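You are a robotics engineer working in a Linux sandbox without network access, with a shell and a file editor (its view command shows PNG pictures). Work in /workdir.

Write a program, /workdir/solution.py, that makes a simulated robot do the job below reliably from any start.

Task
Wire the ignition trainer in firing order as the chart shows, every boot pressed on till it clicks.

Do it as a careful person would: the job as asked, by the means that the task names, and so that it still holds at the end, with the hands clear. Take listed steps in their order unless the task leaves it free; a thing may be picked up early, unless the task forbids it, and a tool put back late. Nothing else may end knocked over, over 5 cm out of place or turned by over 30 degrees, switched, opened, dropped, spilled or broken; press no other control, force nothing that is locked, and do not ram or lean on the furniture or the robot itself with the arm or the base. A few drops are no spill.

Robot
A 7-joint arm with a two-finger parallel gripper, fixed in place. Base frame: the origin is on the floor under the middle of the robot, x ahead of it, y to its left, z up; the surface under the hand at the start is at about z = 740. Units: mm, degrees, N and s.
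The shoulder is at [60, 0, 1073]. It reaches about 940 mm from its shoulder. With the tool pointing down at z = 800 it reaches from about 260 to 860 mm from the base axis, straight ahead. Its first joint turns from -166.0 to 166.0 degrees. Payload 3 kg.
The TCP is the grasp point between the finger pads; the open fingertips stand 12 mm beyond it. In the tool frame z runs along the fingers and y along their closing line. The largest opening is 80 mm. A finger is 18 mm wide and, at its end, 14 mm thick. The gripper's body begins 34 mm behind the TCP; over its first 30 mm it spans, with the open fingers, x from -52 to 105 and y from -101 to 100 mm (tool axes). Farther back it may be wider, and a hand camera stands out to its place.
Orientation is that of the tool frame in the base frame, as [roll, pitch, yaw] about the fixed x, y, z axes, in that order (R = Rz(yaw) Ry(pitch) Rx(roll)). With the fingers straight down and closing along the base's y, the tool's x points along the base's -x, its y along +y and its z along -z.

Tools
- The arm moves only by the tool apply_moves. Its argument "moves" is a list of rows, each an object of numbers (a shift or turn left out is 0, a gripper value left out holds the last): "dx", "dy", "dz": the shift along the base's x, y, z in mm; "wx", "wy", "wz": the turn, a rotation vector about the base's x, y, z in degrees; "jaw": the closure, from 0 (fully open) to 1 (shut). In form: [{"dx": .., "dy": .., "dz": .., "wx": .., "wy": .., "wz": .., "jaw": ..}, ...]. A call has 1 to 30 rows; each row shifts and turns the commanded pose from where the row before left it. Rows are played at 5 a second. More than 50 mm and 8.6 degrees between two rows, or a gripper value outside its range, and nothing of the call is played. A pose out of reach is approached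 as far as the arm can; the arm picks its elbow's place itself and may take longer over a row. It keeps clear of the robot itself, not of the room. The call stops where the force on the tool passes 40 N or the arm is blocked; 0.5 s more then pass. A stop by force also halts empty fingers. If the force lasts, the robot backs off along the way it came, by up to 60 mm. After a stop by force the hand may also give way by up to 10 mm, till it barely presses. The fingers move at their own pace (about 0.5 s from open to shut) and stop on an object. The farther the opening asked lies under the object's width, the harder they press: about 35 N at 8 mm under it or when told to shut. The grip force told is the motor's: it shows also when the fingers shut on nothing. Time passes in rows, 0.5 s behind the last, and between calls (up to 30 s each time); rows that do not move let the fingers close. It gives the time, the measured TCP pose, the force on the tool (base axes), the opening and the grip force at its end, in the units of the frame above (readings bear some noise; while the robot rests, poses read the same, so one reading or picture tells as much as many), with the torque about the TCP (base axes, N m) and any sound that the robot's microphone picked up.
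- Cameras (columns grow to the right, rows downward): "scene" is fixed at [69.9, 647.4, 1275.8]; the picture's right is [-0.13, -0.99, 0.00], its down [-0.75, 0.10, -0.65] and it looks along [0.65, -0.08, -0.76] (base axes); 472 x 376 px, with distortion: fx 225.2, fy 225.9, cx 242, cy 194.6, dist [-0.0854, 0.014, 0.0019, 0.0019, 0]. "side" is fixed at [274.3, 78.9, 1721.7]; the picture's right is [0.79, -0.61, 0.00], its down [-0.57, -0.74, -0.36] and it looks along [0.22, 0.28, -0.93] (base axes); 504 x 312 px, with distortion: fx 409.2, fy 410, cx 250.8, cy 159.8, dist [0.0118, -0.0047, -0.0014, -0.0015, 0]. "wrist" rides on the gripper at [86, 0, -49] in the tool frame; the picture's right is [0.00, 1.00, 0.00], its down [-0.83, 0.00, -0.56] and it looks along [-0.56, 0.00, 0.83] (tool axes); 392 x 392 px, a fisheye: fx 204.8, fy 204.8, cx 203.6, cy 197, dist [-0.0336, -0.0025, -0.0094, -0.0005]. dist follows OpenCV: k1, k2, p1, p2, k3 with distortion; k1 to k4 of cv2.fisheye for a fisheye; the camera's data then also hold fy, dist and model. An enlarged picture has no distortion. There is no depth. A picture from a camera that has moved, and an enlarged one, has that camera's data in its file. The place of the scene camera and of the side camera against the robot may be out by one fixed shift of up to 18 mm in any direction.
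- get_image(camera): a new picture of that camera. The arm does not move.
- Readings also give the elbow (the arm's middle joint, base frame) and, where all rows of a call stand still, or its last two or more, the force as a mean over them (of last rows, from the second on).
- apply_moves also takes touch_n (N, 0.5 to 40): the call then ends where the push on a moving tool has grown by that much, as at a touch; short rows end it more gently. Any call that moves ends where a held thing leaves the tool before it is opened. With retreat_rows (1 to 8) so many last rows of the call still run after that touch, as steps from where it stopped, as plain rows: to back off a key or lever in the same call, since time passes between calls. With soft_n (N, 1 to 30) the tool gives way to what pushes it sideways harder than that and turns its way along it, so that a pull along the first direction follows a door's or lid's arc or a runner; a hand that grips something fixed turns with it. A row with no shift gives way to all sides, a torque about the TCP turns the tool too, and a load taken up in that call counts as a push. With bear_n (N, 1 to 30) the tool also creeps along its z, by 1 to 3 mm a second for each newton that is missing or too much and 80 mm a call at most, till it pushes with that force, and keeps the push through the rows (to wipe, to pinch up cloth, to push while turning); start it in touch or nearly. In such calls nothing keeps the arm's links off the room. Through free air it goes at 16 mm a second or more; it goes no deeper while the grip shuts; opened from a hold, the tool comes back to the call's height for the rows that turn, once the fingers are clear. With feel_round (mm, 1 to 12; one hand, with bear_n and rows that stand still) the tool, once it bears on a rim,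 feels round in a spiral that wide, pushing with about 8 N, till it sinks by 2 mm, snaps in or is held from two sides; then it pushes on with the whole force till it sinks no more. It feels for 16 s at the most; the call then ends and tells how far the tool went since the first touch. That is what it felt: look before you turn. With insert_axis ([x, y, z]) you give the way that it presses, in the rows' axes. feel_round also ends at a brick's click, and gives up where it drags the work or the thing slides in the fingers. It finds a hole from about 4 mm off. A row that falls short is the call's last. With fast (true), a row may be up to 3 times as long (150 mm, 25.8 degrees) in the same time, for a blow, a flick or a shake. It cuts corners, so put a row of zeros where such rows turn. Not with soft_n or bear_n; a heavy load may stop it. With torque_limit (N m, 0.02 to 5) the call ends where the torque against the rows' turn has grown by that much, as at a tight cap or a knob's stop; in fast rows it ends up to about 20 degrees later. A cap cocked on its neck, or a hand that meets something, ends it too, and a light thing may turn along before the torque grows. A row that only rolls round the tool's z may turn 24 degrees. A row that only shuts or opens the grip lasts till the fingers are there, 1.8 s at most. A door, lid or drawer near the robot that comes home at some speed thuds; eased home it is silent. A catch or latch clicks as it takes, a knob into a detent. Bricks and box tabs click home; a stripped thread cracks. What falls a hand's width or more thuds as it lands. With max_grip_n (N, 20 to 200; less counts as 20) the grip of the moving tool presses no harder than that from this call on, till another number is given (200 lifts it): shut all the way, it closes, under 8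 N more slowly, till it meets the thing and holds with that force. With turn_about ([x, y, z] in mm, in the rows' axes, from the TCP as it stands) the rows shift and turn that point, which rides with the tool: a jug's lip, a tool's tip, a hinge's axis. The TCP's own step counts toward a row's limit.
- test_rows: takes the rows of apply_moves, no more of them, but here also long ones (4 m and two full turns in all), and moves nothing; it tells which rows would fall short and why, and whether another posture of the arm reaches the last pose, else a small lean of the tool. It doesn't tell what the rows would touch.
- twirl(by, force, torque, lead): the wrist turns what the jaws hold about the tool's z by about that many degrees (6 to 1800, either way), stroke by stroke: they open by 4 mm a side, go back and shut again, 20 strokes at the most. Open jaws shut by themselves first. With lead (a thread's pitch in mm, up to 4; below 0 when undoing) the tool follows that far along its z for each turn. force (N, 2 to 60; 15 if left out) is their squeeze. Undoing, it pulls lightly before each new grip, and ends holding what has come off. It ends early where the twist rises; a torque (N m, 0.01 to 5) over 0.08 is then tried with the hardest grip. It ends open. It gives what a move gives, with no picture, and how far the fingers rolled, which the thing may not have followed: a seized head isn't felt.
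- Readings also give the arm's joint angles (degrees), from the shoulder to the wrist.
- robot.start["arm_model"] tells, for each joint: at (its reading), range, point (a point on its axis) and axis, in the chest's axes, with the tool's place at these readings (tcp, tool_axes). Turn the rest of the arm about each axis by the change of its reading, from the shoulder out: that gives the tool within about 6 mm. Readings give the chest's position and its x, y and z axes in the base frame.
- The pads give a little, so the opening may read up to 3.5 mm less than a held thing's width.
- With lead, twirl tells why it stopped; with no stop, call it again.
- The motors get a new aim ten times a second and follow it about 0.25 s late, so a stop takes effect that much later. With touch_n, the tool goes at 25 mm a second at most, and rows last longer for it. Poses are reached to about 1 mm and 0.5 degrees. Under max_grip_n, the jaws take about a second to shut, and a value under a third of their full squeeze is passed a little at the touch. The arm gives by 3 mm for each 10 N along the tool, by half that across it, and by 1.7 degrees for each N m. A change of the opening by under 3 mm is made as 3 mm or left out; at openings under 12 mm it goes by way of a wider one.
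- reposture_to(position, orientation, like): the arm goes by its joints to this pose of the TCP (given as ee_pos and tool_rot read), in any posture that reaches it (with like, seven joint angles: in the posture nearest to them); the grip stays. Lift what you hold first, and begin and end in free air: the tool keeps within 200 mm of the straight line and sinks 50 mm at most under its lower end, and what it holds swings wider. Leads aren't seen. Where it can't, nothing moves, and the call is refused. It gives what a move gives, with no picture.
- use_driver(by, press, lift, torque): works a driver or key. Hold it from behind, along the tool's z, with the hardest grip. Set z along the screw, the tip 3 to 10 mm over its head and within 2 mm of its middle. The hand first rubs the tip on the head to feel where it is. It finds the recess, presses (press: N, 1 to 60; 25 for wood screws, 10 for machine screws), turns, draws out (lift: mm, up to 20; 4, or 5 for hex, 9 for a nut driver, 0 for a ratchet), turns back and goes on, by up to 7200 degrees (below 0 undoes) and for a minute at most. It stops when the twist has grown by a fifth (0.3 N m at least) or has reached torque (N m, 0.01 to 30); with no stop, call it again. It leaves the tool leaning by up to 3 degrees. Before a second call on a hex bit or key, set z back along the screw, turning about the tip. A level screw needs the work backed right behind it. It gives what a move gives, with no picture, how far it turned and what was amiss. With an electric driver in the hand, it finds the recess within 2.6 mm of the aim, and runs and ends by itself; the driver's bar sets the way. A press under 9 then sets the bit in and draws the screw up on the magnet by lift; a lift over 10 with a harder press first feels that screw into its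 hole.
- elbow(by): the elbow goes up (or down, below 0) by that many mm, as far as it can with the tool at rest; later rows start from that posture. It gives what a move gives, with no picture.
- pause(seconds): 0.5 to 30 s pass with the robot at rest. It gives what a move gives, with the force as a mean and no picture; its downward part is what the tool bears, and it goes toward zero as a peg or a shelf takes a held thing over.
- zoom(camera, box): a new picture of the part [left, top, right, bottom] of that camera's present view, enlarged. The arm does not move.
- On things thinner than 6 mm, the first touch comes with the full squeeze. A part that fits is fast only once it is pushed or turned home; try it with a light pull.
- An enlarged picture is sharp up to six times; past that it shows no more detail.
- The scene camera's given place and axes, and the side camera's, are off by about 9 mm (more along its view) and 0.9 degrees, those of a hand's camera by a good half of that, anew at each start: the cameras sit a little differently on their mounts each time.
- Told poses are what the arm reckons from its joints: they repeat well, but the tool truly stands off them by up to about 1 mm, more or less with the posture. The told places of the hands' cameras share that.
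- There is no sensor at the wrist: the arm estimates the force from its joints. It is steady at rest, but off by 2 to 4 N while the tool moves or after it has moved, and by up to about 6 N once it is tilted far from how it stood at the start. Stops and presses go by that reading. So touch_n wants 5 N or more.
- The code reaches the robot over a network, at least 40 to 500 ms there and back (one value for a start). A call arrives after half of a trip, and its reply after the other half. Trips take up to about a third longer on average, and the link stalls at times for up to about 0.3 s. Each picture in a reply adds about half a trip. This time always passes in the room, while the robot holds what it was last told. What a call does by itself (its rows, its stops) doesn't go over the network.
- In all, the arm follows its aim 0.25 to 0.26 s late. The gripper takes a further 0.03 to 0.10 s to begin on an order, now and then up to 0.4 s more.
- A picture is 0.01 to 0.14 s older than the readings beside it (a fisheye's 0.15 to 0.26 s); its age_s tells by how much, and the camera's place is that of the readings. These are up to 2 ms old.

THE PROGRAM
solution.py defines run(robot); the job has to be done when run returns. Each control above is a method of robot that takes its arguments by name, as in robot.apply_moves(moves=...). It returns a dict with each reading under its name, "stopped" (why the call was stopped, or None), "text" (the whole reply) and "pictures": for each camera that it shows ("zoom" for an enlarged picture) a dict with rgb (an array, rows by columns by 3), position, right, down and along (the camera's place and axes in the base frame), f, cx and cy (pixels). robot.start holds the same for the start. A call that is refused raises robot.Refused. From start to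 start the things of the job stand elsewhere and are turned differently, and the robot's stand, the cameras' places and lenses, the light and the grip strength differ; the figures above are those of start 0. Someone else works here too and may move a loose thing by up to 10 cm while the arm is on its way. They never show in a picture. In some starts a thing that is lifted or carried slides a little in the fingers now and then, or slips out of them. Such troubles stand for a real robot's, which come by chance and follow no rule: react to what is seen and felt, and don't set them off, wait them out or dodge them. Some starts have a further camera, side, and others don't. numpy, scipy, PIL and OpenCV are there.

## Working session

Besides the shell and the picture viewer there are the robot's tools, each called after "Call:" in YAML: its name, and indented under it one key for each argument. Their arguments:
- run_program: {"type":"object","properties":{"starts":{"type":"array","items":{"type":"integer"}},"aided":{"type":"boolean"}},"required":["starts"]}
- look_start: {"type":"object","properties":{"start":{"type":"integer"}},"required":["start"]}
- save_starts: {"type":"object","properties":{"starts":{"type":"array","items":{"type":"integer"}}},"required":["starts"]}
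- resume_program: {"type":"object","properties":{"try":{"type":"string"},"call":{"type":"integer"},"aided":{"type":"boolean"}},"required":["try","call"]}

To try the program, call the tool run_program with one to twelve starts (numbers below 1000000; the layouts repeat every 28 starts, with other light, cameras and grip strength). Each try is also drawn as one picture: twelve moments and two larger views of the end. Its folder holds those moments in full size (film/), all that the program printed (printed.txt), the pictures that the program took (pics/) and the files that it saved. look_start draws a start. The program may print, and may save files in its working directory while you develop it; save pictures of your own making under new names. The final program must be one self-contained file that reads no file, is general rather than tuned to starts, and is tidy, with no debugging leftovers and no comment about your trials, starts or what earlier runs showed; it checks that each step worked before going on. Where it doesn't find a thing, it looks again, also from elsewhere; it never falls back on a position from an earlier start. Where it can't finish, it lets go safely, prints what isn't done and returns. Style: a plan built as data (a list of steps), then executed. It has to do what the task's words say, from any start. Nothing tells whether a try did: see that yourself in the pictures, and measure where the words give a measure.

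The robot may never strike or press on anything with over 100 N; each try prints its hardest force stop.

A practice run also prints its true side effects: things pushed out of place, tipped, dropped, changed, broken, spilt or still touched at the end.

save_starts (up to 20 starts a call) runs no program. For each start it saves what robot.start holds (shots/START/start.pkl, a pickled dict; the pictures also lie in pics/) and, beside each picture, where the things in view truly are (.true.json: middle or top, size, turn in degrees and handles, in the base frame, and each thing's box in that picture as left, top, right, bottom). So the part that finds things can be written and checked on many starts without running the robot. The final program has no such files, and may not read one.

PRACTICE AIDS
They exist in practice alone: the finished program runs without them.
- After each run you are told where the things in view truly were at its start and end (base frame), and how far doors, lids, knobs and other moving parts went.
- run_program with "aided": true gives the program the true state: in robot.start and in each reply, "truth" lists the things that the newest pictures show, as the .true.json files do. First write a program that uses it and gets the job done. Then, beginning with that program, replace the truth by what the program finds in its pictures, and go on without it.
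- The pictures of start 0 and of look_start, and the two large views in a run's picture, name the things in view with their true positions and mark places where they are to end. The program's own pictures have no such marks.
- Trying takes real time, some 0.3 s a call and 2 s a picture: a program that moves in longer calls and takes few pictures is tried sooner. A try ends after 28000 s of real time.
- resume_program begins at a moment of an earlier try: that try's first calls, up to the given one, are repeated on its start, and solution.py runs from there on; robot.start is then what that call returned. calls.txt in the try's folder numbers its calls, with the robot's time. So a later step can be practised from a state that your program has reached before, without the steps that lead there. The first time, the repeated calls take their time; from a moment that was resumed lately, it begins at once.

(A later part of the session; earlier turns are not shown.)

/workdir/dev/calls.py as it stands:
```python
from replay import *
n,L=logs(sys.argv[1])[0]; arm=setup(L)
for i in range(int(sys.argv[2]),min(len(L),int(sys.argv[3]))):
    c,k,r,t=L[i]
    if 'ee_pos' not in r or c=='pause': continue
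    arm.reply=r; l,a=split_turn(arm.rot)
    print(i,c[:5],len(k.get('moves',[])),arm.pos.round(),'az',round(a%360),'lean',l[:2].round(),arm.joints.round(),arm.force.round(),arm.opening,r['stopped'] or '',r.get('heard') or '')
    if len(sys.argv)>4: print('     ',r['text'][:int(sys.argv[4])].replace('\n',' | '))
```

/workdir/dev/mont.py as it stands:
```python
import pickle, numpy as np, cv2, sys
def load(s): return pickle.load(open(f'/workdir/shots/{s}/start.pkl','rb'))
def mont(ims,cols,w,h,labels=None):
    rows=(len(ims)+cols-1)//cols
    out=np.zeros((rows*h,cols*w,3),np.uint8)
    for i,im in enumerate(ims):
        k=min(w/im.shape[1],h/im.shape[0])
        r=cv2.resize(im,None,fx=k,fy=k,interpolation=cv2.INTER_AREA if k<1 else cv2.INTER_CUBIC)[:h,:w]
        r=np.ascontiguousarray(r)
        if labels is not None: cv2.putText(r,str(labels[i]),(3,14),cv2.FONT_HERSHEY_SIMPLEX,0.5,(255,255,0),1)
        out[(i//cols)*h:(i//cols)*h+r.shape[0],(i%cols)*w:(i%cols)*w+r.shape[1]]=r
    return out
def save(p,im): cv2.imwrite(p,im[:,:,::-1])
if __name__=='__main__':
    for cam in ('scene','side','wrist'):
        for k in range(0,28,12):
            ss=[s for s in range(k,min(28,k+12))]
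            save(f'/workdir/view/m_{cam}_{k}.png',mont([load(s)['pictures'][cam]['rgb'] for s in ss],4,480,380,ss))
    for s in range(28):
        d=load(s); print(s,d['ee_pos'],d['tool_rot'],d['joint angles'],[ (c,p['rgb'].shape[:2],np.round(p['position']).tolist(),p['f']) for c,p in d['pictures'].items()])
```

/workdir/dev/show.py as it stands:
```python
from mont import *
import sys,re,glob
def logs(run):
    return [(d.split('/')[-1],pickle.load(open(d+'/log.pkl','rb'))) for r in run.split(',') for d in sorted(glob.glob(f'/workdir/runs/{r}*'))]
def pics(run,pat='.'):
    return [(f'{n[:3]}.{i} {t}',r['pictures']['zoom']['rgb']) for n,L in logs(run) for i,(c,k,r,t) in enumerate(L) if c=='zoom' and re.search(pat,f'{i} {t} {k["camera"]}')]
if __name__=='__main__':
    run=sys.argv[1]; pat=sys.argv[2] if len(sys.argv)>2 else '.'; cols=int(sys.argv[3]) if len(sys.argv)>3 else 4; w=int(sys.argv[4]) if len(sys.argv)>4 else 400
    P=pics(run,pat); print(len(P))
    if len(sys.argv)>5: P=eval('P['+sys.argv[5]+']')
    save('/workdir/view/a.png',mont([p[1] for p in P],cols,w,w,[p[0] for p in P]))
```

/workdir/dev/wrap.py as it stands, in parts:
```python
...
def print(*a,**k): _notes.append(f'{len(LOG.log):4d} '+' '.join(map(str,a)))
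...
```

```bash
cd /workdir; f(){ sed -n "/$2/,/$3/p" runs/040_start$1/notes.txt | grep -v -E 'reposture|inspect|azimuth' | cut -c1-160; }; f 12345 'STEP plug 1' ' 50 setback'; python dev/calls.py 040_start12345 44 50 | cut -c1-200; echo; f 250019 'STEP plug 2' ' 253 setback'; echo;  f 198 'STEP plug 3' ' 412 setback'
```

```text
  29 STEP plug 1
  43   seen short [-284.  137.   10.] [ 0.96  0.17 -0.23] 0.64
  43   seen long [-265.   54.    8.] [1.   0.06 0.03] 0.61
  43   seen short [-256.  -19.    9.] [ 0.97  0.22 -0.14] 0.61
  43   seen long [-231.  -99.    6.] [ 0.98  0.2  -0.02] 0.57
  43   showing 0.65
  43   cable [[-294.0, 50.0, 8.0], [-310.0, 49.0, 5.0], [-325.0, 48.0, 4.0], [-341.0, 46.0, 4.0], [-357.0, 45.0, 4.0]]
  43   grasp [-310.   49.   16.] side [0. 0. 1.] y [ 0.07 -1.    0.  ] 16.0 45 24 (11, 14, 40, 24, 61) 20
  48   close [-267.4   51.3    9.9] [ 0.99  0.13 -0.03] [0.19, 0.58]
  50   pinched 13.1 [-0.   0.5  0.5] [-1.4  0.5  2.8]
  50 setback: the fingers did not close on one cable
  72 STEP plug 1
 100   seen short [-283.  134.   10.] [1.   0.06 0.01] 0.65
 100   seen long [-265.   53.    9.] [1.   0.04 0.02] 0.64
 100   seen short [-255.  -22.   11.] [0.99 0.13 0.08] 0.64
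 100   seen long [-231. -103.   11.] [0.98 0.19 0.01] 0.61
 100   showing 0.69
 100   cable [[-295.0, 50.0, 8.0], [-310.0, 47.0, 8.0], [-326.0, 45.0, 6.0], [-342.0, 45.0, 5.0], [-358.0, 44.0, 5.0]]
 100   grasp [-310.   47.   16.] side [0. 0. 1.] y [ 0.17 -0.99 -0.  ] 16.0 45 24 (11, 11, 37, 13, 86) 13
 105   close [-266.6   52.7    9.9] [ 1.    0.09 -0.04] [0.19, 0.58]
 107   pinched 5.7 [-0.  -0.1 -0.1] [ 0.2  2.2 -0.1]
 116   held [ 5.1  1.4 13.7] [ 0.8  -0.02  0.6 ] 0.57 [-122.9  116.9  247.7] 12
 119   held [ 5.3  1.1 14.2] [ 0.81 -0.03  0.59] 0.59 [-125.8  115.8  115. ] 14
 122   held [ 5.3  1.2 13.9] [ 0.8  -0.03  0.6 ] 0.58 [-125.8  114.6  103.6] 14
 124     10.7 [ 2.8 -1.9 -0.1] 5.7 
 125     12.0 [ 2.6 -2.1  3.5] 5.7 
 126     13.5 [ 2.8 -2.2  6.1] 5.7 
 127     17.0 [ 3.1 -2.6  7. ] 5.9 
 128     18.5 [ 3.1 -2.8  9.1] 5.9 
 129     19.6 [ 3.1 -2.9 12.1] 5.9 
 130     20.8 [ 3.7 -2.  15.3] 5.9 
 131     22.5 [ 4.3 -2.7 18.7] 5.9 
 132     26.0 [ 4.2 -3.4 17.6] 5.9 snap
 140 STEP tower 1
 156   arch [-84.  62.  58.] 309 0.92 off 3.0 0.64
 156   grasp [-62.  40. 131.] side [ 0.97  0.23 -0.13] y [ 0.21 -0.97 -0.15] 80.0 45 29 (9, 7, 39, 39, 70) 85
 161   pinched 5.9 [-0.  -0.1  0.6] [ 0.5 -2.3  1.3]
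 166   held [50.   1.2 65.1] [ 0.75 -0.02  0.66] 0.64 [-32.6 -30.3 125.4] 4
 169   held [50.   1.5 65.8] [ 0.78 -0.02  0.63] 0.64 [-25.4 -26.2 116.5] 2
 172   held [49.7  1.5 66.7] [ 0.78 -0.03  0.63] 0.62 [-25.9 -26.1 105.3] 2
 181   held [10.1  0.8 14.1] [0.82 0.01 0.57] 0.56 [-25.1 -27.2  92.6] 7
 182     5.7 [ 0.2 -1.6  2.9] 5.9 
 183     7.6 [ 0.3 -0.9  4.8] 5.9 
 184     9.3 [-0.4 -1.2  7.3] 5.9 
 185     10.1 [-0.6 -1.3 12.5] 5.9 
 186     12.7 [-0.2 -0.8 14. ] 5.9 
 187     15.4 [ 0.3 -0.7 15.5] 5.9 snap
 194 STEP plug 2
 207   seen short [-256.  -19.    9.] [ 0.98  0.18 -0.12] 0.6
 207   seen long [-230. -100.    6.] [0.98 0.17 0.  ] 0.59
 207   showing 0.68
 207   cable [[-258.0, -106.0, 8.0], [-273.0, -112.0, 9.0], [-288.0, -116.0, 13.0], [-304.0, -119.0, 15.0], [-320.0, -121.0, 14.0]]
 207   grasp [-273. -112.   16.] side [0. 0. 1.] y [ 0.31 -0.95  0.  ] 16.0 45 24 (11, 13, 46, 29, 39) 13
 212   close [-230.9 -102.2    9.7] [ 0.98  0.2  -0.02] [0.21, 0.6]
 214   pinched 5.7 [-0.5 -0.2 -0.1] [-0.8  1.9 -0.1]
 223   held [ 6.   1.1 13.2] [ 0.79 -0.01  0.61] 0.55 [-52.4 115.3 246. ] 11
 226   held [ 5.3  1.3 14.1] [ 0.8  -0.03  0.6 ] 0.59 [-55.2 115.9 114.9] 14
 229   held [ 5.3  1.  14.6] [ 0.81 -0.03  0.59] 0.62 [-54.9 115.2 103.7] 14
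 231     10.4 [ 3.7 -3.2  0.1] 5.7 
 232     12.4 [ 3.4 -3.1  2.8] 5.7 
 233     14.3 [ 4.  -2.8  5.6] 5.7 
 234     17.1 [ 3.2 -3.3  6.5] 5.7 
 235     18.1 [ 3.4 -3.6  8.8] 5.7 
 236     19.8 [ 4.5 -2.6 12.7] 5.7 
 237     21.0 [ 4.8 -1.8 16. ] 5.7 
 238     21.8 [ 4.3 -2.3 19.3] 5.7 
 239     26.4 [ 3.1 -2.8 17.9] 5.9 snap
 247 STEP tower 2
 264   arch [-10.  65.  59.] 311 0.93 off 4.0 0.62
 264   grasp [ 13.  44. 132.] side [ 0.97  0.07 -0.24] y [ 0.   -0.96 -0.29] 80.0 45 24 (10, 12, 31, 35, 118) 79
 269   pinched 6.0 [0.  0.7 0.1] [ 1.3 -1.9  0.6]
 274   held [52.4  2.8 64. ] [0.76 0.   0.65] 0.57 [ 22.5 -29.5 123.6] 5
 277   held [53.1  2.9 64. ] [0.77 0.   0.64] 0.54 [ 28.  -26.3 116.6] 1
 280   held [53.1  2.8 64.2] [ 0.77 -0.    0.64] 0.52 [ 25.  -26.2 105.3] 1
 289   held [11.2  1.2 12. ] [ 0.79 -0.01  0.61] 0.6 [ 26.5 -27.   92. ] 3
 290     5.4 [ 0.9 -1.4  2.4] 5.9 
 291     7.2 [ 1.1 -1.4  4.6] 5.9 
 292     9.3 [-0.2 -1.   6.9] 5.9 
 293     10.4 [ 0.4 -0.8 11. ] 5.9 
 294     14.2 [ 1.2 -1.8 10.8] 5.9 snap
 301 STEP plug 3
 316   seen short [217. 171.  12.] [-0.95 -0.28  0.12] 0.65
 316   seen long [219.  87.  10.] [-0.99 -0.14 -0.04] 0.64
 316   seen short [281.  17.  12.] [-0.94  0.27  0.19] 0.63
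 316   seen long [245. -57.   9.] [-0.9   0.44  0.  ] 0.57
 316   showing 0.73
 316   cable [[250.0, 89.0, 13.0], [266.0, 91.0, 13.0], [282.0, 91.0, 13.0], [298.0, 92.0, 11.0], [313.0, 94.0, 10.0]]
 316   grasp [266.  91.  16.] side [0. 0. 1.] y [-0.05  1.    0.  ] 16.0 45 24 (11, 12, 6, -8, 49) 25
 321   close [216.   88.7   9.5] [-0.99 -0.13 -0.02] [0.23, 0.66]
 323   pinched 5.7 [ 0.3  0.4 -0. ] [ 1.2 -0.2  0. ]
 332   held [ 9.6  1.2 18.6] [ 0.69 -0.01  0.72] 0.7 [  8.2 111.4 241. ] 14
 335   held [ 9.9  1.  18.8] [ 0.7  -0.02  0.71] 0.61 [ 14.6 114.6 114.5] 13
 338   held [ 9.   1.1 20.5] [ 0.73 -0.02  0.68] 0.61 [ 16.2 116.4 103.5] 12
 340     11.0 [ 1.9 -2.7 -0.6] 5.7 
 341     13.3 [ 1.7 -2.9 -0.5] 5.7 
 342     14.8 [ 2.6 -2.9  2.3] 5.7 
 343     17.1 [ 2.7 -2.4  5.2] 5.7 
 344     20.0 [ 2.1 -2.2  4.5] 5.7 
 345     21.0 [ 2.  -2.6  7.7] 5.7 
 346     22.4 [ 2.1 -2.7 11.5] 5.7 
 347     23.5 [ 2.6 -2.9 14.5] 5.7 
 348     25.1 [ 2.8 -2.3 19. ] 5.7 
 349     29.2 [ 2.3 -3.3 16.7] 5.7 
 350     30.5 [ 2.4 -3.9 19.8] 5.9 
 351     31.4 [ 2.3 -3.  23.7] 5.9 
 352     31.9 [ 2.7 -3.4 25.4] 5.9 
 353     32.8 [ 2.7 -3.7 27. ] 5.9 
 354     32.9 [ 2.  -4.6 29.8] 5.7 snap
 362 STEP tower 3
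 378   arch [65. 69. 62.] 316 0.93 off 9.0 0.59
 378   grasp [68. 63. 81.] side [ 0.96  0.23 -0.14] y [ 0.17 -0.92 -0.34] 20.0 45 24 (8, 0, 59, 45, 159) 36
 383   pinched 5.7 [ 0.4  0.  -0.2] [ 1.8 -0.8  0.8]
 388   held [ 6.3  1.4 27.3] [0.67 0.01 0.74] 0.69 [-43.   25.  122.6] 3
 391   held [ 6.8  1.3 26.7] [0.65 0.02 0.76] 0.65 [-26.3  25.9 116.9] 2
 394   held [ 7.2  1.2 25.9] [0.63 0.   0.78] 0.63 [-26.   26.6 106.2] 3
 403   held [12.6  0.7 11.1] [ 0.66 -0.01  0.75] 0.59 [-24.9  25.6  92.3] 2
 404     5.1 [ 3.4 -3.5  3.3] 6.0 
 405     6.5 [ 2.4 -2.6  7.2] 6.0 
 406     8.1 [ 2.5 -1.9 10.1] 6.0 
 407     8.8 [ 1.7 -2.2 15.2] 6.0 
 408     10.2 [ 1.5 -2.  19.7] 6.0 
 409     11.1 [ 1.  -2.2 24.6] 6.0 
 410     13.7 [ 1.9 -1.7 21.9] 6.0 snap
 417 STEP middle tower
 433   seen short [   1. -140.   14.] [ 1.    0.   -0.01] 0.55
 433   showing 0.58
 433   cable [[-19.0, -140.0, 14.0], [-35.0, -140.0, 14.0], [-51.0, -140.0, 14.0], [-67.0, -139.0, 13.0], [-83.0, -137.0, 11.0]]
 433   grasp [ -39. -140.   16.] side [0.01 0.   1.  ] y [ 0. -1.  0.] 20.0 45 24 (11, 8, 49, 5, 62) 16
 439   close [   1.5 -138.2   11.7] [ 1.   -0.03 -0.03] [0.68, 0.42]
 441   pinched 5.6 [ 1.  0. -0.] [-0.3  1.4  1. ]
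 447   held [11.6  1.1 16.7] [0.82 0.04 0.57] 0.61 [ 65.3  17.8 138.8] 11
 450   held [11.8  0.9 16.1] [0.83 0.02 0.55] 0.61 [  1.5   1.1 128.7] 2
 453   held [12.3  1.1 16. ] [0.83 0.01 0.56] 0.58 [ -0.2   0.7 117.3] 2
 455     5.3 [ 0.6 -1.6  3.1] 5.6 
 456     7.9 [ 0.9 -1.7  5.8] 5.6 
 457     9.2 [ 1.1 -1.3  8.2] 5.6 
 458     10.8 [ 0.7 -0.6 10.8] 5.6 
 459     12.8 [-0.2 -0.9 13.6] 5.6 
 460     15.0 [-0.  -1.4 16.4] 5.6 
 461     16.9 [ 0.7 -2.8 18.1] 5.6 snap
 468 STEP plug 4
 484   seen long [245. -57.   8.] [-0.9   0.43  0.02] 0.58
 484   showing 0.65
 484   cable [[273.0, -70.0, 9.0], [288.0, -77.0, 11.0], [302.0, -83.0, 11.0], [317.0, -90.0, 10.0], [332.0, -95.0, 9.0]]
 484   grasp [288. -77.  16.] side [0. 0. 1.] y [0.4  0.92 0.  ] 16.0 45 24 (11, 12, 46, 15, 27) 13
 489   close [245.  -56.6  10.9] [-0.94  0.34 -0.06] [0.26, 0.65]
 491   pinched 5.5 [-0.8  0.4  0.5] [ 0.3 -1.6  0.7]
 501   held [ 6.1  1.4 17. ] [ 0.71 -0.02  0.7 ] 0.66 [ 78.7 111.2 244.8] 13
 504   held [ 7.1  1.1 16.6] [ 0.7  -0.02  0.71] 0.58 [ 84.6 115.8 114. ] 13
 507   held [ 6.3  1.1 17. ] [ 0.72 -0.02  0.69] 0.56 [ 86.4 115.8 104. ] 12
 509     10.8 [ 2.7 -2.7 -0.8] 5.5 
 510     13.1 [ 2.7 -3.   0.2] 5.5 
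 511     14.9 [ 1.9 -2.4  4. ] 5.5 
 512     16.4 [ 1.9 -2.6  5.9] 5.5 
 513     19.0 [ 1.8 -2.8  6. ] 5.5 
 514     20.8 [ 2.1 -2.7 10.2] 5.5 
 515     22.0 [ 2.1 -2.8 13. ] 5.5 
 516     23.1 [ 2.4 -2.1 16.1] 5.5 
 517     24.1 [ 2.8 -1.6 20.3] 5.5 
 518     28.9 [ 2.1 -2.3 18.8] 5.5 snap
 526 STEP tower 4
 542   arch [130.  66.  57.] 311 0.93 off 5.0 0.67
 542   grasp [134.  61.  72.] side [ 0.97  0.22 -0.11] y [ 0.2  -0.97 -0.14] 16.0 45 29 (10, 6, 67, 82, 145) 19
 547   pinched 6.0 [-0.4  0.7  0.3] [ 1.7 -1.  -1.1]
 552   held [ 9.9  0.9 14.5] [0.68 0.01 0.73] 0.63 [ 20.9  26.3 125.5] 2
 555   held [10.7  0.9 13.4] [0.64 0.   0.77] 0.61 [ 25.2  26.4 117.6] 3
 558   held [11.1  0.6 13.1] [0.62 0.01 0.78] 0.57 [ 26.2  26.1 105.6] 4
 560     5.1 [ 1.6 -0.4  2.5] 6.0 
 561     7.0 [ 1.1 -0.8  5.8] 6.0 
 562     8.5 [ 1.4 -1.7  9.7] 6.0 
 563     10.3 [ 1.3 -1.6 13.5] 6.0 
 564     11.0 [ 1.3 -1.8 17.8] 6.0 
 565     14.1 [ 1.9 -1.8 16.5] 6.0 snap
 591 All nine boots clicked and were seen on their posts.
 591 !! left []
44 apply 7 [-309.   50.  339.] az 4 lean [  3. -45.] [ 89.  37. -12.  68. -31.  99. -58.] [ 0.  1. -0.] 23.7  
45 apply 12 [-310.   49.   61.] az 4 lean [  3. -45.] [ 88.  56. -11.  75. -29.  77. -45.] [-2.  2. -0.] 23.7  
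48 apply 12 [-309.   50.   16.] az 4 lean [  3. -45.] [ 87.  62. -10.  72. -29.  75. -44.] [-0.  1.  0.] 23.7  
49 apply 1 [-310.   50.   16.] az 4 lean [  3. -45.] [ 87.  62. -10.  72. -29.  75. -44.] [-1.  0.  3.] 13.1 stopped in row 1: the force on the tool passed its limit at 40 N (the readings are from aft

 136 STEP plug 2
 151   seen short [-337.  130.    9.] [0.73 0.68 0.01] 0.71
 151   seen long [-276.   69.    8.] [0.76 0.65 0.04] 0.71
 151   seen short [-138.   81.   36.] [-0.76 -0.06  0.64] 0.42
 151   showing 0.83
 151   cable [[-301.0, 48.0, 6.0], [-313.0, 38.0, 5.0], [-325.0, 27.0, 4.0], [-338.0, 18.0, 4.0], [-350.0, 7.0, 4.0]]
 151   grasp [-313.   38.   16.] side [0. 0. 1.] y [ 0.65 -0.76  0.  ] 16.0 45 24 (11, 14, 42, 19, 73) 19
 157   close [-276.    69.4    9.7] [ 0.75  0.66 -0.02] [0.19, 0.54]
 159   pinched 5.8 [-1.3 -0.3 -0.1] [0.9 1.7 1.1]
 168   held [ 8.5 -0.2 18.6] [ 0.83 -0.01  0.55] 0.62 [-52.  119.2 242.5] 12
 171   held [ 8.7 -0.  18.1] [ 0.82 -0.04  0.57] 0.66 [-57.2 115.7 115.5] 15
 174   held [ 8.4 -0.  18.2] [ 0.83 -0.04  0.56] 0.66 [-54.9 114.7 103.3] 15
 176     11.2 [0.7 1.  1. ] 5.5 
 177     12.6 [0.7 1.2 3.7] 5.5 
 178     15.6 [0.5 2.3 5.4] 5.5 
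 179     18.3 [0.1 1.2 6.2] 5.5 
 180     19.5 [-0.   0.8  8.7] 5.5 
 181     21.2 [ 0.4  0.4 12.2] 5.5 
 182     23.1 [ 0.3  0.2 16. ] 5.5 
 183     25.1 [ 0.9  0.6 19. ] 5.5 
 184     26.6 [-0.1  0.9 22.6] 5.5 
 185     27.6 [ 1.   1.1 23.9] 5.5 
 186     29.0 [ 2.4  0.8 24.4] 5.5 
 187     30.7 [ 3.8  1.2 23.3] 5.5 
 188     33.2 [ 5.7  1.9 22. ] 5.5 
 189     34.9 [ 6.7  2.6 20.4] 5.5 
 190     38.2 [ 7.4  3.4 19.7] 5.5 
 191   missed
 194   held [-9.1 -1.5 20.7] [0.93 0.19 0.32] 0.39 [-54.1 114.5  73. ] 6
 201   held [ 9.7 -0.2  1.9] [0.9  0.21 0.38] 0.42 [-55.1 113.8  72.4] 4
 202     12.2 [-0.   0.2  1.1] 5.8 
 203     13.8 [-0.2  0.2  4.7] 5.8 
 204     16.6 [-0.3 -0.   7.6] 5.8 
 205     18.3 [ 0.2 -0.9  8.8] 5.8 
 206     19.6 [-0.4 -0.7 13.5] 5.8 
 207     20.3 [-0.1 -0.8 19.9] 5.8 
 208     24.0 [-0.1 -1.1 19. ] 5.8 snap
 216 STEP tower 2
 233   arch [-54.  53.  42.] 242 0.85 off 5.0 0.63
 233   grasp [-96.   1. 110.] side [ 0.86 -0.3   0.41] y [-0.11 -0.89 -0.43] 96.0 45 29 (4, 3, 0, -16, 140) 145
 238   pinched 5.8 [ 0.6 -1.3 -0.3] [-1.3  0.1  2.6]
 243   held [ 52.9 -20.3  80.4] [ 0.56 -0.32  0.76] 0.35 [-10.4  -7.7 129.8] 20
 246   held [ 31.8 -46.4 124.9] [ 0.46 -0.41  0.79] 0.43 [-24.2 -24.8  87. ] 8
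 249   held [  5.6 -69.1 152.8] [ 0.35 -0.4   0.85] 0.42 [-23.1 -25.9  91.6] 14
 250 trouble: the arm did not get there (stopped in row 6: the force on the tool passed its limit at 48 N (the readings are from after the stop); the commanded 
 253 setback: the arm did not get there (stopped in row 6: the force on the tool passed its limit at 48 N (the readings are from after the stop); the commanded 

 236 STEP plug 3
 250   seen short [238. 214.  10.] [-0.95 -0.29  0.07] 0.73
 250   seen long [ 217. -116.    8.] [-0.98 -0.18  0.03] 0.73
 250   seen long [250. 130.   8.] [-0.97 -0.24  0.  ] 0.72
 250   seen short [210. -31.  10.] [-0.98 -0.2   0.08] 0.71
 250   showing 0.83
 250   cable [[248.0, -110.0, 6.0], [264.0, -107.0, 6.0], [279.0, -105.0, 5.0], [295.0, -103.0, 4.0], [311.0, -101.0, 4.0]]
 250   grasp [ 264. -107.   16.] side [0. 0. 1.] y [-0.18  0.98  0.  ] 16.0 45 24 (11, 14, 17, -6, 117) 29
 255   close [ 216.6 -115.2    9.4] [-0.98 -0.18 -0.03] [0.21, 0.62]
 257   pinched 5.8 [ 0.4  0.1 -0.6] [-2.3 -5.4  0.3]
 266   held [ 7.9  0.5 17.6] [ 0.7  -0.01  0.71] 0.66 [  9.3 110.5 243.5] 13
 269   held [ 8.4  0.3 16.6] [0.71 0.07 0.7 ] 0.52 [ 18.  111.7 114.2] 8
 272   held [ 8.8  0.3 16.5] [0.71 0.08 0.7 ] 0.53 [ 15.3 115.3 102.9] 8
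 274     11.0 [ 0.2 -4.2 -0.3] 5.8 
 275     14.0 [ 0.5 -3.6  3. ] 5.8 
 276     15.2 [-0.3 -3.2  6.1] 5.8 
 277     17.7 [-0.4 -3.3  8.2] 5.8 
 278     19.8 [-0.3 -3.  10.8] 5.8 
 279     21.4 [-0.1 -3.6 13.3] 5.8 
 280     22.4 [ 0.1 -3.2 16.7] 5.8 
 281     23.6 [-0.6 -3.2 20.3] 5.8 
 282     26.4 [-0.  -3.8 20.6] 5.8 
 283     29.3 [ 0.7 -4.1 21.2] 5.8 snap
 291 STEP tower 3
 307   arch [43. 55.  4.] 318 0.73 off 27.0 0.24
 307 setback: the lead could not be followed to its free end
 326 STEP plug 3
 340   seen short [99. 75. 25.] [ 0.22  0.09 -0.97] 0.47
 340   seen short [73. 71. 52.] [-0.95  0.15 -0.29] 0.47
 340   seen short [-105.   81.   39.] [-0.99 -0.08 -0.07] 0.42
 340   seen short [ 6. 81. 46.] [-1.   -0.05  0.06] 0.41
 353   seen short [238. 214.   9.] [-0.96 -0.27  0.09] 0.72
 353   seen long [250. 130.   8.] [-0.97 -0.24  0.02] 0.7
 353   seen short [98. 74. 26.] [ 0.21  0.15 -0.97] 0.44
 353   showing 0.79
 353   cable [[280.0, 137.0, 9.0], [296.0, 140.0, 6.0], [311.0, 144.0, 4.0], [326.0, 147.0, 4.0], [342.0, 150.0, 4.0]]
 353   grasp [299. 141.  16.] side [0. 0. 1.] y [0.39 0.92 0.  ] 20.0 45 40 (11, 32, 4, -8, 89) 66
 358   close [248.5 130.2   9.3] [-0.97 -0.23 -0.  ] [0.25, 0.62]
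 360   pinched 5.8 [ 0.8 -0.3 -0.3] [-1.6 -4.1 -0.8]
 370   held [11.1  0.3 20.6] [ 0.72 -0.02  0.7 ] 0.7 [ 10.1 111.9 242.2] 13
 373   held [11.7  0.4 20. ] [0.73 0.09 0.67] 0.55 [ 19.8 110.7 113.7] 7
 376   held [12.   0.7 19.7] [0.74 0.09 0.67] 0.57 [ 15.7 114.5 104. ] 6
 378     10.6 [ 0.4 -5.6  0.3] 5.8 
 379     13.7 [ 0.3 -4.7  2.3] 5.8 
 380     15.0 [ 0.5 -3.9  5.1] 5.8 
 381     17.4 [ 0.5 -2.6  6.4] 5.8 
 382     19.9 [ 0.2 -2.6  8.7] 5.8 
 383     21.3 [-0.3 -2.1 12. ] 5.8 
 384     22.3 [ 0.8 -2.6 14.9] 5.8 
 385     25.7 [ 1.1 -3.7 15.3] 5.8 
 386     27.0 [ 1.1 -3.7 17.3] 5.8 
 387     28.5 [ 1.3 -4.3 20.4] 5.8 
 388     30.6 [ 1.3 -6.5 23.6] 5.8 
 389     31.4 [ 2.  -7.5 23.7] 5.8 
 390     32.3 [ 3.2 -8.3 25.7] 5.8 
 391     33.7 [ 3.7 -9.1 25.6] 5.8 
 392     33.4 [ 4.3 -8.1 28.6] 5.8 
 393     35.4 [ 6.3 -9.1 28.1] 6.1 
 394     36.7 [ 6.4 -9.3 27.1] 6.1 
 395   missed
 398   held [ 1.6 -6.8 19.7] [0.77 0.28 0.58] 0.43 [ 15.4 113.3  72.2] 6
 406   held [20.  -3.4 12.6] [0.76 0.32 0.57] 0.3 [ 15.2 119.1 103.2] 8
 406 trouble: the boot does not show below the fingers
 412 setback: the boot does not show below the fingers
 431 STEP plug 3
 445   seen short [31. 82. 38.] [ 0.95 -0.27  0.13] 0.42
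 445   seen short [81. 79. 39.] [-0.73  0.44 -0.53] 0.42
 445   seen long [86. 87. 19.] [-0.97  0.23  0.08] 0.39
 445   seen short [-21. 154.  43.] [-0.28  0.49 -0.83] 0.38
 445   showing 0.13
 459   seen long [256. 155.   8.] [-0.95  0.31  0.07] 0.72
 459   seen short [349. -28.   9.] [-0.63 -0.77  0.11] 0.71
 459   showing 0.8
 459   cable [[286.0, 146.0, 6.0], [301.0, 144.0, 4.0], [317.0, 145.0, 4.0], [333.0, 146.0, 4.0], [349.0, 148.0, 5.0]]
 459   grasp [301. 144.  16.] side [0. 0. 1.] y [0.44 0.9  0.  ] 16.0 45 34 (11, 28, 69, 38, 42) 36
 464   close [254.3 154.9  10.8] [-0.95  0.31 -0.02] [0.2, 0.6]
 466   pinched 5.8 [0.3 1.  0.4] [-0.8 -1.6  3.7]
 476   held [ 7.   0.2 17.5] [0.65 0.1  0.75] 0.61 [  7.7 102.9 243. ] 11
 479   held [ 7.6  0.3 16.8] [0.64 0.1  0.76] 0.55 [ 15.  115.7 114.4] 13
 482   held [ 6.2  0.6 18.1] [0.66 0.1  0.74] 0.52 [ 15.5 115.3 104.3] 12
 484     10.5 [ 1.3 -7.3  0.2] 5.8 
 485     12.8 [ 0.3 -6.7  3.5] 5.8 
 486     14.5 [-0.  -7.   7.6] 5.8 
 487     17.1 [-0.1 -6.5  7.8] 5.8 
 488     18.9 [-0.3 -6.   9.6] 5.8 
 489     20.2 [-0.8 -5.4 12.6] 5.8 
 490     21.4 [-0.5 -5.6 16.9] 5.8 
 491     22.6 [-0.1 -4.8 21.7] 5.8 
 492     24.3 [-0.9 -6.3 23.6] 5.8 
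 493     24.9 [-0.9 -6.3 24.9] 5.8 
 494     26.2 [-1.1 -6.9 26.2] 5.8 
 495     28.4 [-0.6 -5.9 24.4] 5.8 snap
 503 STEP tower 3
 519   arch [ 20. 152.  94.] 71 0.91 off 6.0 0.74
 519   grasp [ 25. 154. 114.] side [ 0.97  0.16 -0.19] y [ 0.17 -0.98  0.05] 20.0 45 24 (10, 8, 44, 7, 223) 18
 524   pinched 5.8 [-0.3 -0.7 -0.4] [ 1.  -3.9  0.8]
 529   held [11.  -0.7 15.7] [ 0.96 -0.22  0.15] 0.53 [ -7.4  34.3 136.5] 38
 532   held [ 9.8 -0.7 16.8] [ 0.9  -0.33  0.29] 0.57 [-33.   29.8 120.4] 11
 535   held [ 9.6  0.3 17.6] [ 0.91 -0.06  0.41] 0.58 [-30.   14.6 106.9] 18
 538   held [10.1  0.6 16.7] [ 0.89 -0.06  0.45] 0.27 [-26.4  24.8 105.6] 20
 538 trouble: the boot does not show below the fingers
 541 setback: the boot does not show below the fingers
 561 STEP tower 3
 577   arch [ 19.  93. 108.] 277 0.93 off 3.0 0.63
 577   grasp [ 31.  91. 123.] side [ 0.99  0.01 -0.13] y [-0.  -1.  -0.1] 16.0 45 24 (9, 7, 17, -1, 632) 22
 582   pinched 0.0 [ 0.2 -0.1 -0.8] [-0.1 -5.1  0.2]
 582 setback: the fingers did not close on one cable
 602 STEP tower 3
 618   arch [-24. 107. 126.] 269 0.94 off 14.0 0.37
 618   grasp [ 19.  96. 180.] side [ 0.97  0.18 -0.16] y [ 0.17 -0.98 -0.04] 72.0 45 24 (25, 5, 9, 3, 533) 76
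 623   pinched 5.8 [ 0.9 -0.1  0.3] [-0.4 -4.3 -0.5]
 628   held [58.  -8.9 36.7] [ 0.92 -0.16  0.37] 0.53 [  4.5  38.9 134.8] 25
 631   held [ 60.4 -14.5  22.6] [ 0.96 -0.29  0.03] 0.56 [ -0.8  37.8 121.8] 21
 634   held [ 61.3 -15.5  -1. ] [ 0.87 -0.49 -0.08] 0.32 [ -1.4  35.9 116.6] 33
 637   held [87.1 -6.1 15. ] [ 0.91 -0.38 -0.16] 0.31 [-27.4   7.6  78.1] 33
 640   held [60.1 -8.8 -1. ] [ 0.91 -0.18 -0.38] 0.57 [-14.   27.1 140.4] 44
 643   held [ 53.6  -7.5 -15.7] [ 0.72 -0.19 -0.67] 0.48 [ -8.2  28.  127.2] 64
 643 trouble: the boot does not hold still in the fingers
 646 setback: the boot does not hold still in the fingers
 667 STEP tower 3
 683   arch [-20. 108. 126.] 250 0.94 off 16.0 0.47
 683   grasp [  6. 100. 183.] side [ 0.98 -0.18  0.04] y [-0.18 -0.98  0.1 ] 64.0 45 29 (32, 3, 4, 15, 504) 74
 688   pinched 6.1 [ 0.7 -0.4  0. ] [ 0.6 -4.5  1. ]
 693   held [57.6  8.5 42.4] [ 0.73 -0.01  0.69] 0.3 [-14.   17.5 120.5] 1
 696   held [61.3 12.6 29.1] [ 0.72 -0.05  0.7 ] 0.32 [-14.4  23.2 123. ] 2
 699   held [50.3 14.3 44.2] [ 0.68 -0.02  0.73] 0.25 [-45.7  23.9 103.4] 3
 699 trouble: the boot does not show below the fingers
 702 setback: the boot does not show below the fingers
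 721 STEP tower 3
 737   arch [-18. 103. 128.] 261 0.93 off 16.0 0.41
 737   grasp [  9.  93. 185.] side [ 0.97 -0.2  -0.17] y [-0.17 -0.97  0.15] 64.0 45 24 (26, 5, 9, 8, 614) 69
 742   pinched 5.8 [-0.5 -0.2  0.6] [-0.3 -5.6  0.8]
 747   held [58.   9.3 42.3] [ 0.71 -0.02  0.71] 0.31 [-14.8  18.  120.2] 1
 750   held [60.5 12.5 27.8] [ 0.72 -0.04  0.7 ] 0.32 [-13.6  23.4 125.5] 2
 753   held [57.8 13.2 22.1] [ 0.72 -0.04  0.7 ] 0.23 [-23.3  25.  112.3] 1
 753 trouble: the boot does not show below the fingers
 756 setback: the boot does not show below the fingers
 759 Not done: no boot is seated on tower 3, middle tower, plug 4, tower 4
 759 !! left ['tower 3', 'middle tower', 'plug 4', 'tower 4']
```

```bash
cd /workdir; for s in 227 714; do sed -n '/STEP tower 4/,$p' runs/040_start$s/notes.txt | grep -v -E 'reposture|inspect|azimuth' | cut -c1-110 | awk 'NR>2 && NR<32' | grep -v -E '^ *[0-9]+ +[4-9]\.[0-9] \['; done; python dev/calls.py 040_start198 283 291 | cut -c1-130; python dev/show.py 040_start198 '^(26[0-9]|27[0-9]|28[0-9]|29[0-9]|30[0-9]) (held|pressed|done|arch)' 5 320
```

```text
 484   grasp [136.  58.  70.] side [ 0.92  0.38 -0.08] y [ 0.37 -0.92 -0.14] 16.0 45 29 (12, 7, 86, 82, 184) 2
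 489   pinched 5.8 [ 0.  -0.6 -0.4] [-0.4  0.5 -0.3]
 494   held [ 8.  -0.6 15.7] [ 0.81 -0.01  0.59] 0.55 [ 26.9  27.8 126.1] 9
 497   held [ 7.9  0.5 16.3] [ 0.82 -0.05  0.57] 0.49 [ 26.7  25.9 116.9] 3
 500   held [ 7.8  0.3 16.1] [ 0.84 -0.04  0.54] 0.47 [ 26.9  25.8 105.4] 4
 502     1.5 [-0.3 -0.8 10.8] 5.8 
 503     2.1 [-0.1 -0.8 16.8] 5.8 
 504     2.2 [ 1.1 -1.6 24.1] 5.8 
 505     2.6 [ 2.3 -1.8 26.6] 5.8 
 506     3.0 [ 3.5 -2.1 28.4] 5.8 
 509     17.6 [-2.2  1.7  3.3] 5.8 
 510     21.1 [0.1 0.7 3.4] 5.8 
 511     23.0 [0.6 0.5 5.2] 5.6 
 512   missed
 515   held [ 1.3 -1.3 14.8] [ 0.83 -0.02  0.55] 0.28 [25.6 28.3 80.5] 2
 517   held [ 0.9 -1.6 17. ] [ 0.58 -0.09  0.81] 0.3 [12.3 35.7 81.4] 19
 520   held [ 7.1  0.2 17.2] [ 0.83 -0.04  0.55] 0.49 [ 26.9  26.4 105.6] 3
 523   held [ 8.7  0.1 14.2] [ 0.63 -0.01  0.78] 0.49 [ 18.4  27.3 119.3] 18
 526   held [ 8.1 -0.2 14.9] [0.66 0.01 0.75] 0.46 [ 26.7  26.  105.2] 16
 532     11.3 [ 3.1 -0.3 16.2] 5.8 
 533     13.0 [ 1.8 -0.8 19.3] 5.6 snap
 558 All nine boots clicked and were seen on their posts.
 558 !! left []
 481   grasp [142.  70.  71.] side [ 0.84  0.54 -0.07] y [ 0.49 -0.81 -0.33] 16.0 45 24 (13, 5, 83, 74, 112) 2
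 486   pinched 5.5 [0.  0.6 0. ] [2.1 2.  1.5]
 491   held [ 3.5 -0.2 12.9] [0.6  0.02 0.8 ] 0.45 [ 14.3  29.3 131.6] 8
 494   held [ 5.9 -0.6 11. ] [0.87 0.02 0.49] 0.35 [ 42.3  21.1 120.5] 23
 497   held [11.3 -1.   1.2] [0.72 0.01 0.7 ] 0.36 [ 28.3  26.2 107.8] 9
 500   held [13.1 -1.1 -1.7] [0.67 0.01 0.75] 0.37 [ 26.4  26.1 106.6] 5
 508     10.1 [-4.5  0.5 30. ] 5.5 
 509     10.6 [-5.3  1.  33.2] 5.5 
 510     10.9 [-5.8  1.8 34.5] 5.5 
 511     11.5 [-6.8  2.  38. ] 5.5 
 512   missed
 515   held [ 10.9  -0.4 -16.4] [ 0.52 -0.02  0.85] 0.3 [ 28.7  25.  100.5] 6
 517   held [  7.5  -0.9 -12.3] [ 0.49 -0.04  0.87] 0.27 [22.9 28.2 99.5] 8
 520   held [10.8 -0.5  1.8] [ 0.71 -0.01  0.71] 0.37 [ 27.1  26.3 114.9] 9
 523   held [ 2.6 -0.  14.2] [ 0.65 -0.02  0.76] 0.37 [  9.   31.2 114.6] 5
 526   held [ 2.   0.1 14.3] [0.67 0.   0.74] 0.35 [ 25.8  24.1 105.7] 3
 532     12.2 [ 4.3  1.6 15.8] 5.5 snap
 558 All nine boots clicked and were seen on their posts.
 558 !! left []
283 apply 2 [ 23. 116. 144.] az 40 lean [-21.  45.] [  19.   56.   18.   65.   24.   92. -148.] [ 0. -2.  8.] 5.8  
285 apply 1 [ 23. 116. 145.] az 40 lean [-21.  45.] [  19.   56.   18.   65.   24.   93. -147.] [ 1. -3.  1.] 25.8  
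286 apply 15 [ 22. 116. 150.] az 40 lean [-21.  45.] [  19.   56.   18.   65.   23.   93. -147.] [-1. -6.  2.] 25.8  
287 apply 1 [ 23. 116. 150.] az 40 lean [-21.  45.] [  19.   56.   18.   66.   23.   93. -147.] [-1. -6.  2.] 25.8  
288 apply 13 [ 57. 133. 182.] az 40 lean [-21.  45.] [  18.   62.   18.   50.   22.  102. -144.] [-2. -4. -1.] 25.8  
289 apply 5 [ 54. 113. 340.] az 40 lean [-21.  45.] [  16.   50.   22.   49.   24.  113. -137.] [-0. -5.  0.] 25.8  pop
9
```

View /workdir/view/a.png

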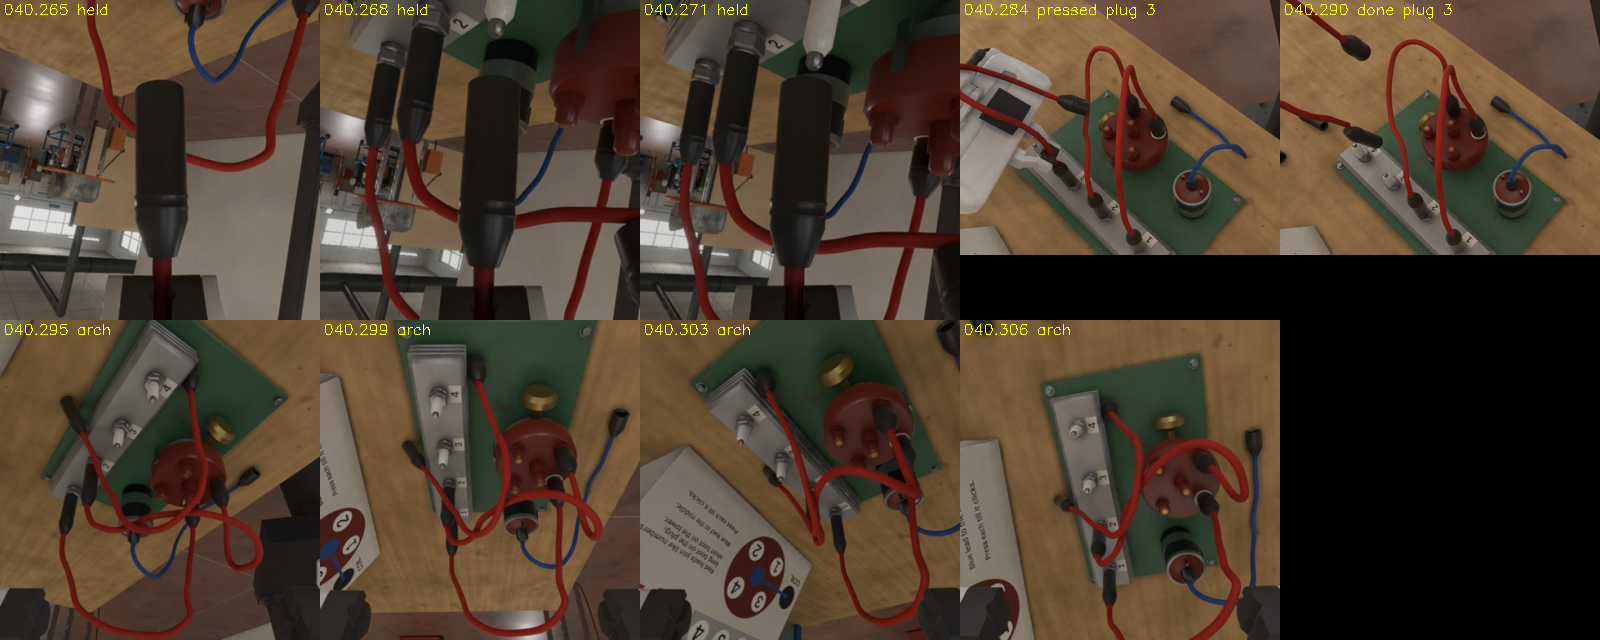

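```bash
cd /workdir; cat dev/replay.py | head -60; cat dev/x7.py | head -40; python dev/calls.py 040_start198 254 267 | cut -c1-130; sed -n '255,268p' runs/040_start198/calls.txt | cut -c1-100
```

```text
from show import *
import lib; from lib import *
np.set_printoptions(suppress=True,linewidth=200,precision=2)
class Fake:
    """replays a log, call by call"""
    class Refused(Exception): pass
    def __init__(s,L): s.L=L; s.i=0; s.start=L[0][2]
    def _next(s):
        j=s.i+1
        while s.L[j][0]!='zoom': j+=1
        return j
    def zoom(s,**k): s.i=s._next(); return s.L[s.i][2]
    def pause(s,**k):
        j=s._next()
        while 'ee_pos' not in s.L[j][2]: j-=1
        return s.L[j][2]
Arm.follow=lambda *a,**k:None
def views(L,arm,pat='.'):
    out=[]; last=L[0][2]
    for i,(c,k,r,t) in enumerate(L):
        if 'ee_pos' in r: last=r
        if c=='zoom' and k['camera']=='wrist' and re.search(pat,f'{i} {t}'):
            arm.reply=last; v=arm.as_view(r['pictures']['zoom']); v.i=i; v.hand=(arm.pos,arm.rot,arm.opening); out.append(v)
    return out
def setup(L):
    import io,contextlib
    arm=Arm(Fake(L))
    with contextlib.redirect_stdout(io.StringIO()): find_board(arm,0); calibrate(arm,0)
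    return arm
def u8(im): return np.clip(im,0,255).astype(np.uint8)
def draw(v,boots,k=1):
    im=cv2.resize(u8(v.rgb*1.3),None,fx=k,fy=k,interpolation=cv2.INTER_CUBIC)
    for b in boots:
        P,_=outline(b.kind,b.tail[None],b.axis[None],v.at)
        for p in v.project(P[0]): cv2.circle(im,tuple((((p+.5)*k-.5)*16).astype(int)),16,(0,255,0) if b.kind=='short' else (0,255,255),-1,shift=4)
    return im
def tr(n):
    import json
    return [t for t in json.load(open(f'/workdir/shots/{int(n.split("start")[1])%28}/pics/000_scene.true.json'))['things'] if 'boot' in t['name']]
def pair(arm):
    T=[t for t in arm.robot.get_image(camera='scene').get('truth',[])+arm.robot.get_image(camera='wrist').get('truth',[]) if 'boot' in t['name']]
    C={t['name'][0]:((np.array(t['centre'])-arm.origin)@arm.axes,t['tilt']) for t in T if t['centre'][2]>800}
    return C
def run(robot):
    arm = Arm(robot); arm.open_to(80); find_board(arm); calibrate(arm); room = Room(find_chart(arm))
    for area,az in (('right',180),('left',360)):
        boot=min([b for b in survey(arm,room,area,'red',(-50,50)) if b.kind=='long'],key=lambda b:b.middle[1])
        held=take_loose(arm,room,boot); p0,r0=arm.pos,arm.rot
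        place=np.array([p0[0]*.5,20,400.])
        arm.follow([(p0+100*UP,r0),(p0+300*UP,r0)],step=25)
        held=measure_held(arm,held)
        for tilt in [(0,-20),(0,-8),(0,0),(0,8),(8,8),(8,0),(8,-8),(0,-8),(-8,-8),(-8,0),(-8,8),(0,8),(0,0)]:
            arm.go(place,upright(held,az,tilt),step=25); robot.pause(seconds=2)
            C=pair(arm)
            if len(C)==2: d=C['s'][0]-C['l'][0]; print(area,tilt,'d-az',round(wrap(azimuth_of(d)-az)),'r',round(norm(d[:2])),'dz',round(d[2]),C['s'][1],C['l'][1])
            else: print(area,tilt,C)
        arm.follow([(p0+300*UP,r0),(p0+100*UP,r0),(p0+8*UP,r0)],step=20); arm.open_to(24); arm.go(p0+100*UP); shot(arm,'back',p0*[1,1,0])
255 apply 12 [ 264. -107.   15.] az 190 lean [-8. 44.] [ 17.  48. -16.  98.  37.  80.  15.] [-2. -5.  0.] 24.5  
256 apply 1 [ 264. -107.   15.] az 190 lean [-8. 44.] [ 17.  48. -16.  98.  37.  80.  15.] [-2. -5.  0.] 5.8  
258 apply 6 [ 265. -107.  115.] az 190 lean [-8. 44.] [ 19.  37. -19. 101.  34.  87.  18.] [-0. -3.  0.] 5.8  
259 apply 11 [264. -60. 320.] az 190 lean [-8. 44.] [ 18.  27. -18.  85.  33. 108.  33.] [-2. -4.  0.] 5.8  
260 apply 28 [264.  19. 401.] az 36 lean [-16.  29.] [   6.   45.   13.   41.   10.  123. -150.] [ 1. -3.  0.] 5.8  
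261 apply 2 [254.   2. 401.] az 41 lean [-14.  40.] [   0.   41.   16.   51.   18.  122. -155.] [-1. -3.  0.] 5.8  
262 apply 14 [ 14. 116. 398.] az 40 lean [-20.  46.] [  19.   48.   22.   45.   28.  116. -131.] [ 1. -5.  0.] 5.8  
263 apply 5 [ 29. 105. 319.] az 40 lean [-21.  46.] [  16.   45.   20.   61.   26.  107. -140.] [-1. -3. -0.] 5.8  
266 apply 13 [ 33. 109. 191.] az 40 lean [-21.  45.] [  18.   51.   17.   67.   25.   96. -147.] [ 0. -3.  1.] 5.8  
255 405.9 s apply_moves
256 407.0 s apply_moves
257 407.1 s zoom
258 409.1 s apply_moves
259 412.0 s apply_moves
260 418.6 s apply_moves
261 419.9 s apply_moves
262 423.4 s apply_moves
263 425.1 s apply_moves
264 426.3 s pause
265 426.4 s zoom
266 430.4 s apply_moves
267 431.6 s pause
268 431.7 s zoom
```

```bash
cd /workdir; grep calibrated runs/040_start198/notes.txt; grep -l "origin *=" dev/x*.py; python - <<'E'
import pickle
L=pickle.load(open('runs/040_start198/log.pkl','rb'))
print(L[0][2].keys()); print(L[256][2].keys(), L[256][2]['pictures'].keys())
E
ls runs/040_start198 runs/040_start198/film
```

```text
  26 calibrated 24 0.4869096764222283 [ 2.17 -0.89  3.06 -0.13  0.16  0.08] [465.5 366.2 741.1] -45.051287981880925
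dict_keys(['stopped', 'text', 't', 'ee_pos', 'tool_rot', 'ft_force', 'wrist_torque', 'grip_width', 'grasp_force', 'joint angles', 'elbow', 'chest position', 'chest axes', 'pictures', 'arm_model'])
dict_keys(['stopped', 'text', 't', 'ee_pos', 'tool_rot', 'ft_force', 'mean force', 'wrist_torque', 'grip_width', 'grasp_force', 'joint angles', 'elbow', "joints allow a turn about the tool's z of", 'chest position', 'chest axes', 'pictures']) dict_keys([])
runs/040_start198:
calls.txt
film
film.png
log.pkl
notes.txt
pics
printed.txt
solution.py

runs/040_start198/film:
00_0s.png
01_35s.png
02_79s.png
03_121s.png
04_191s.png
05_274s.png
06_430s.png
07_594s.png
08_737s.png
09_864s.png
10_1072s.png
11_1239s.png
```

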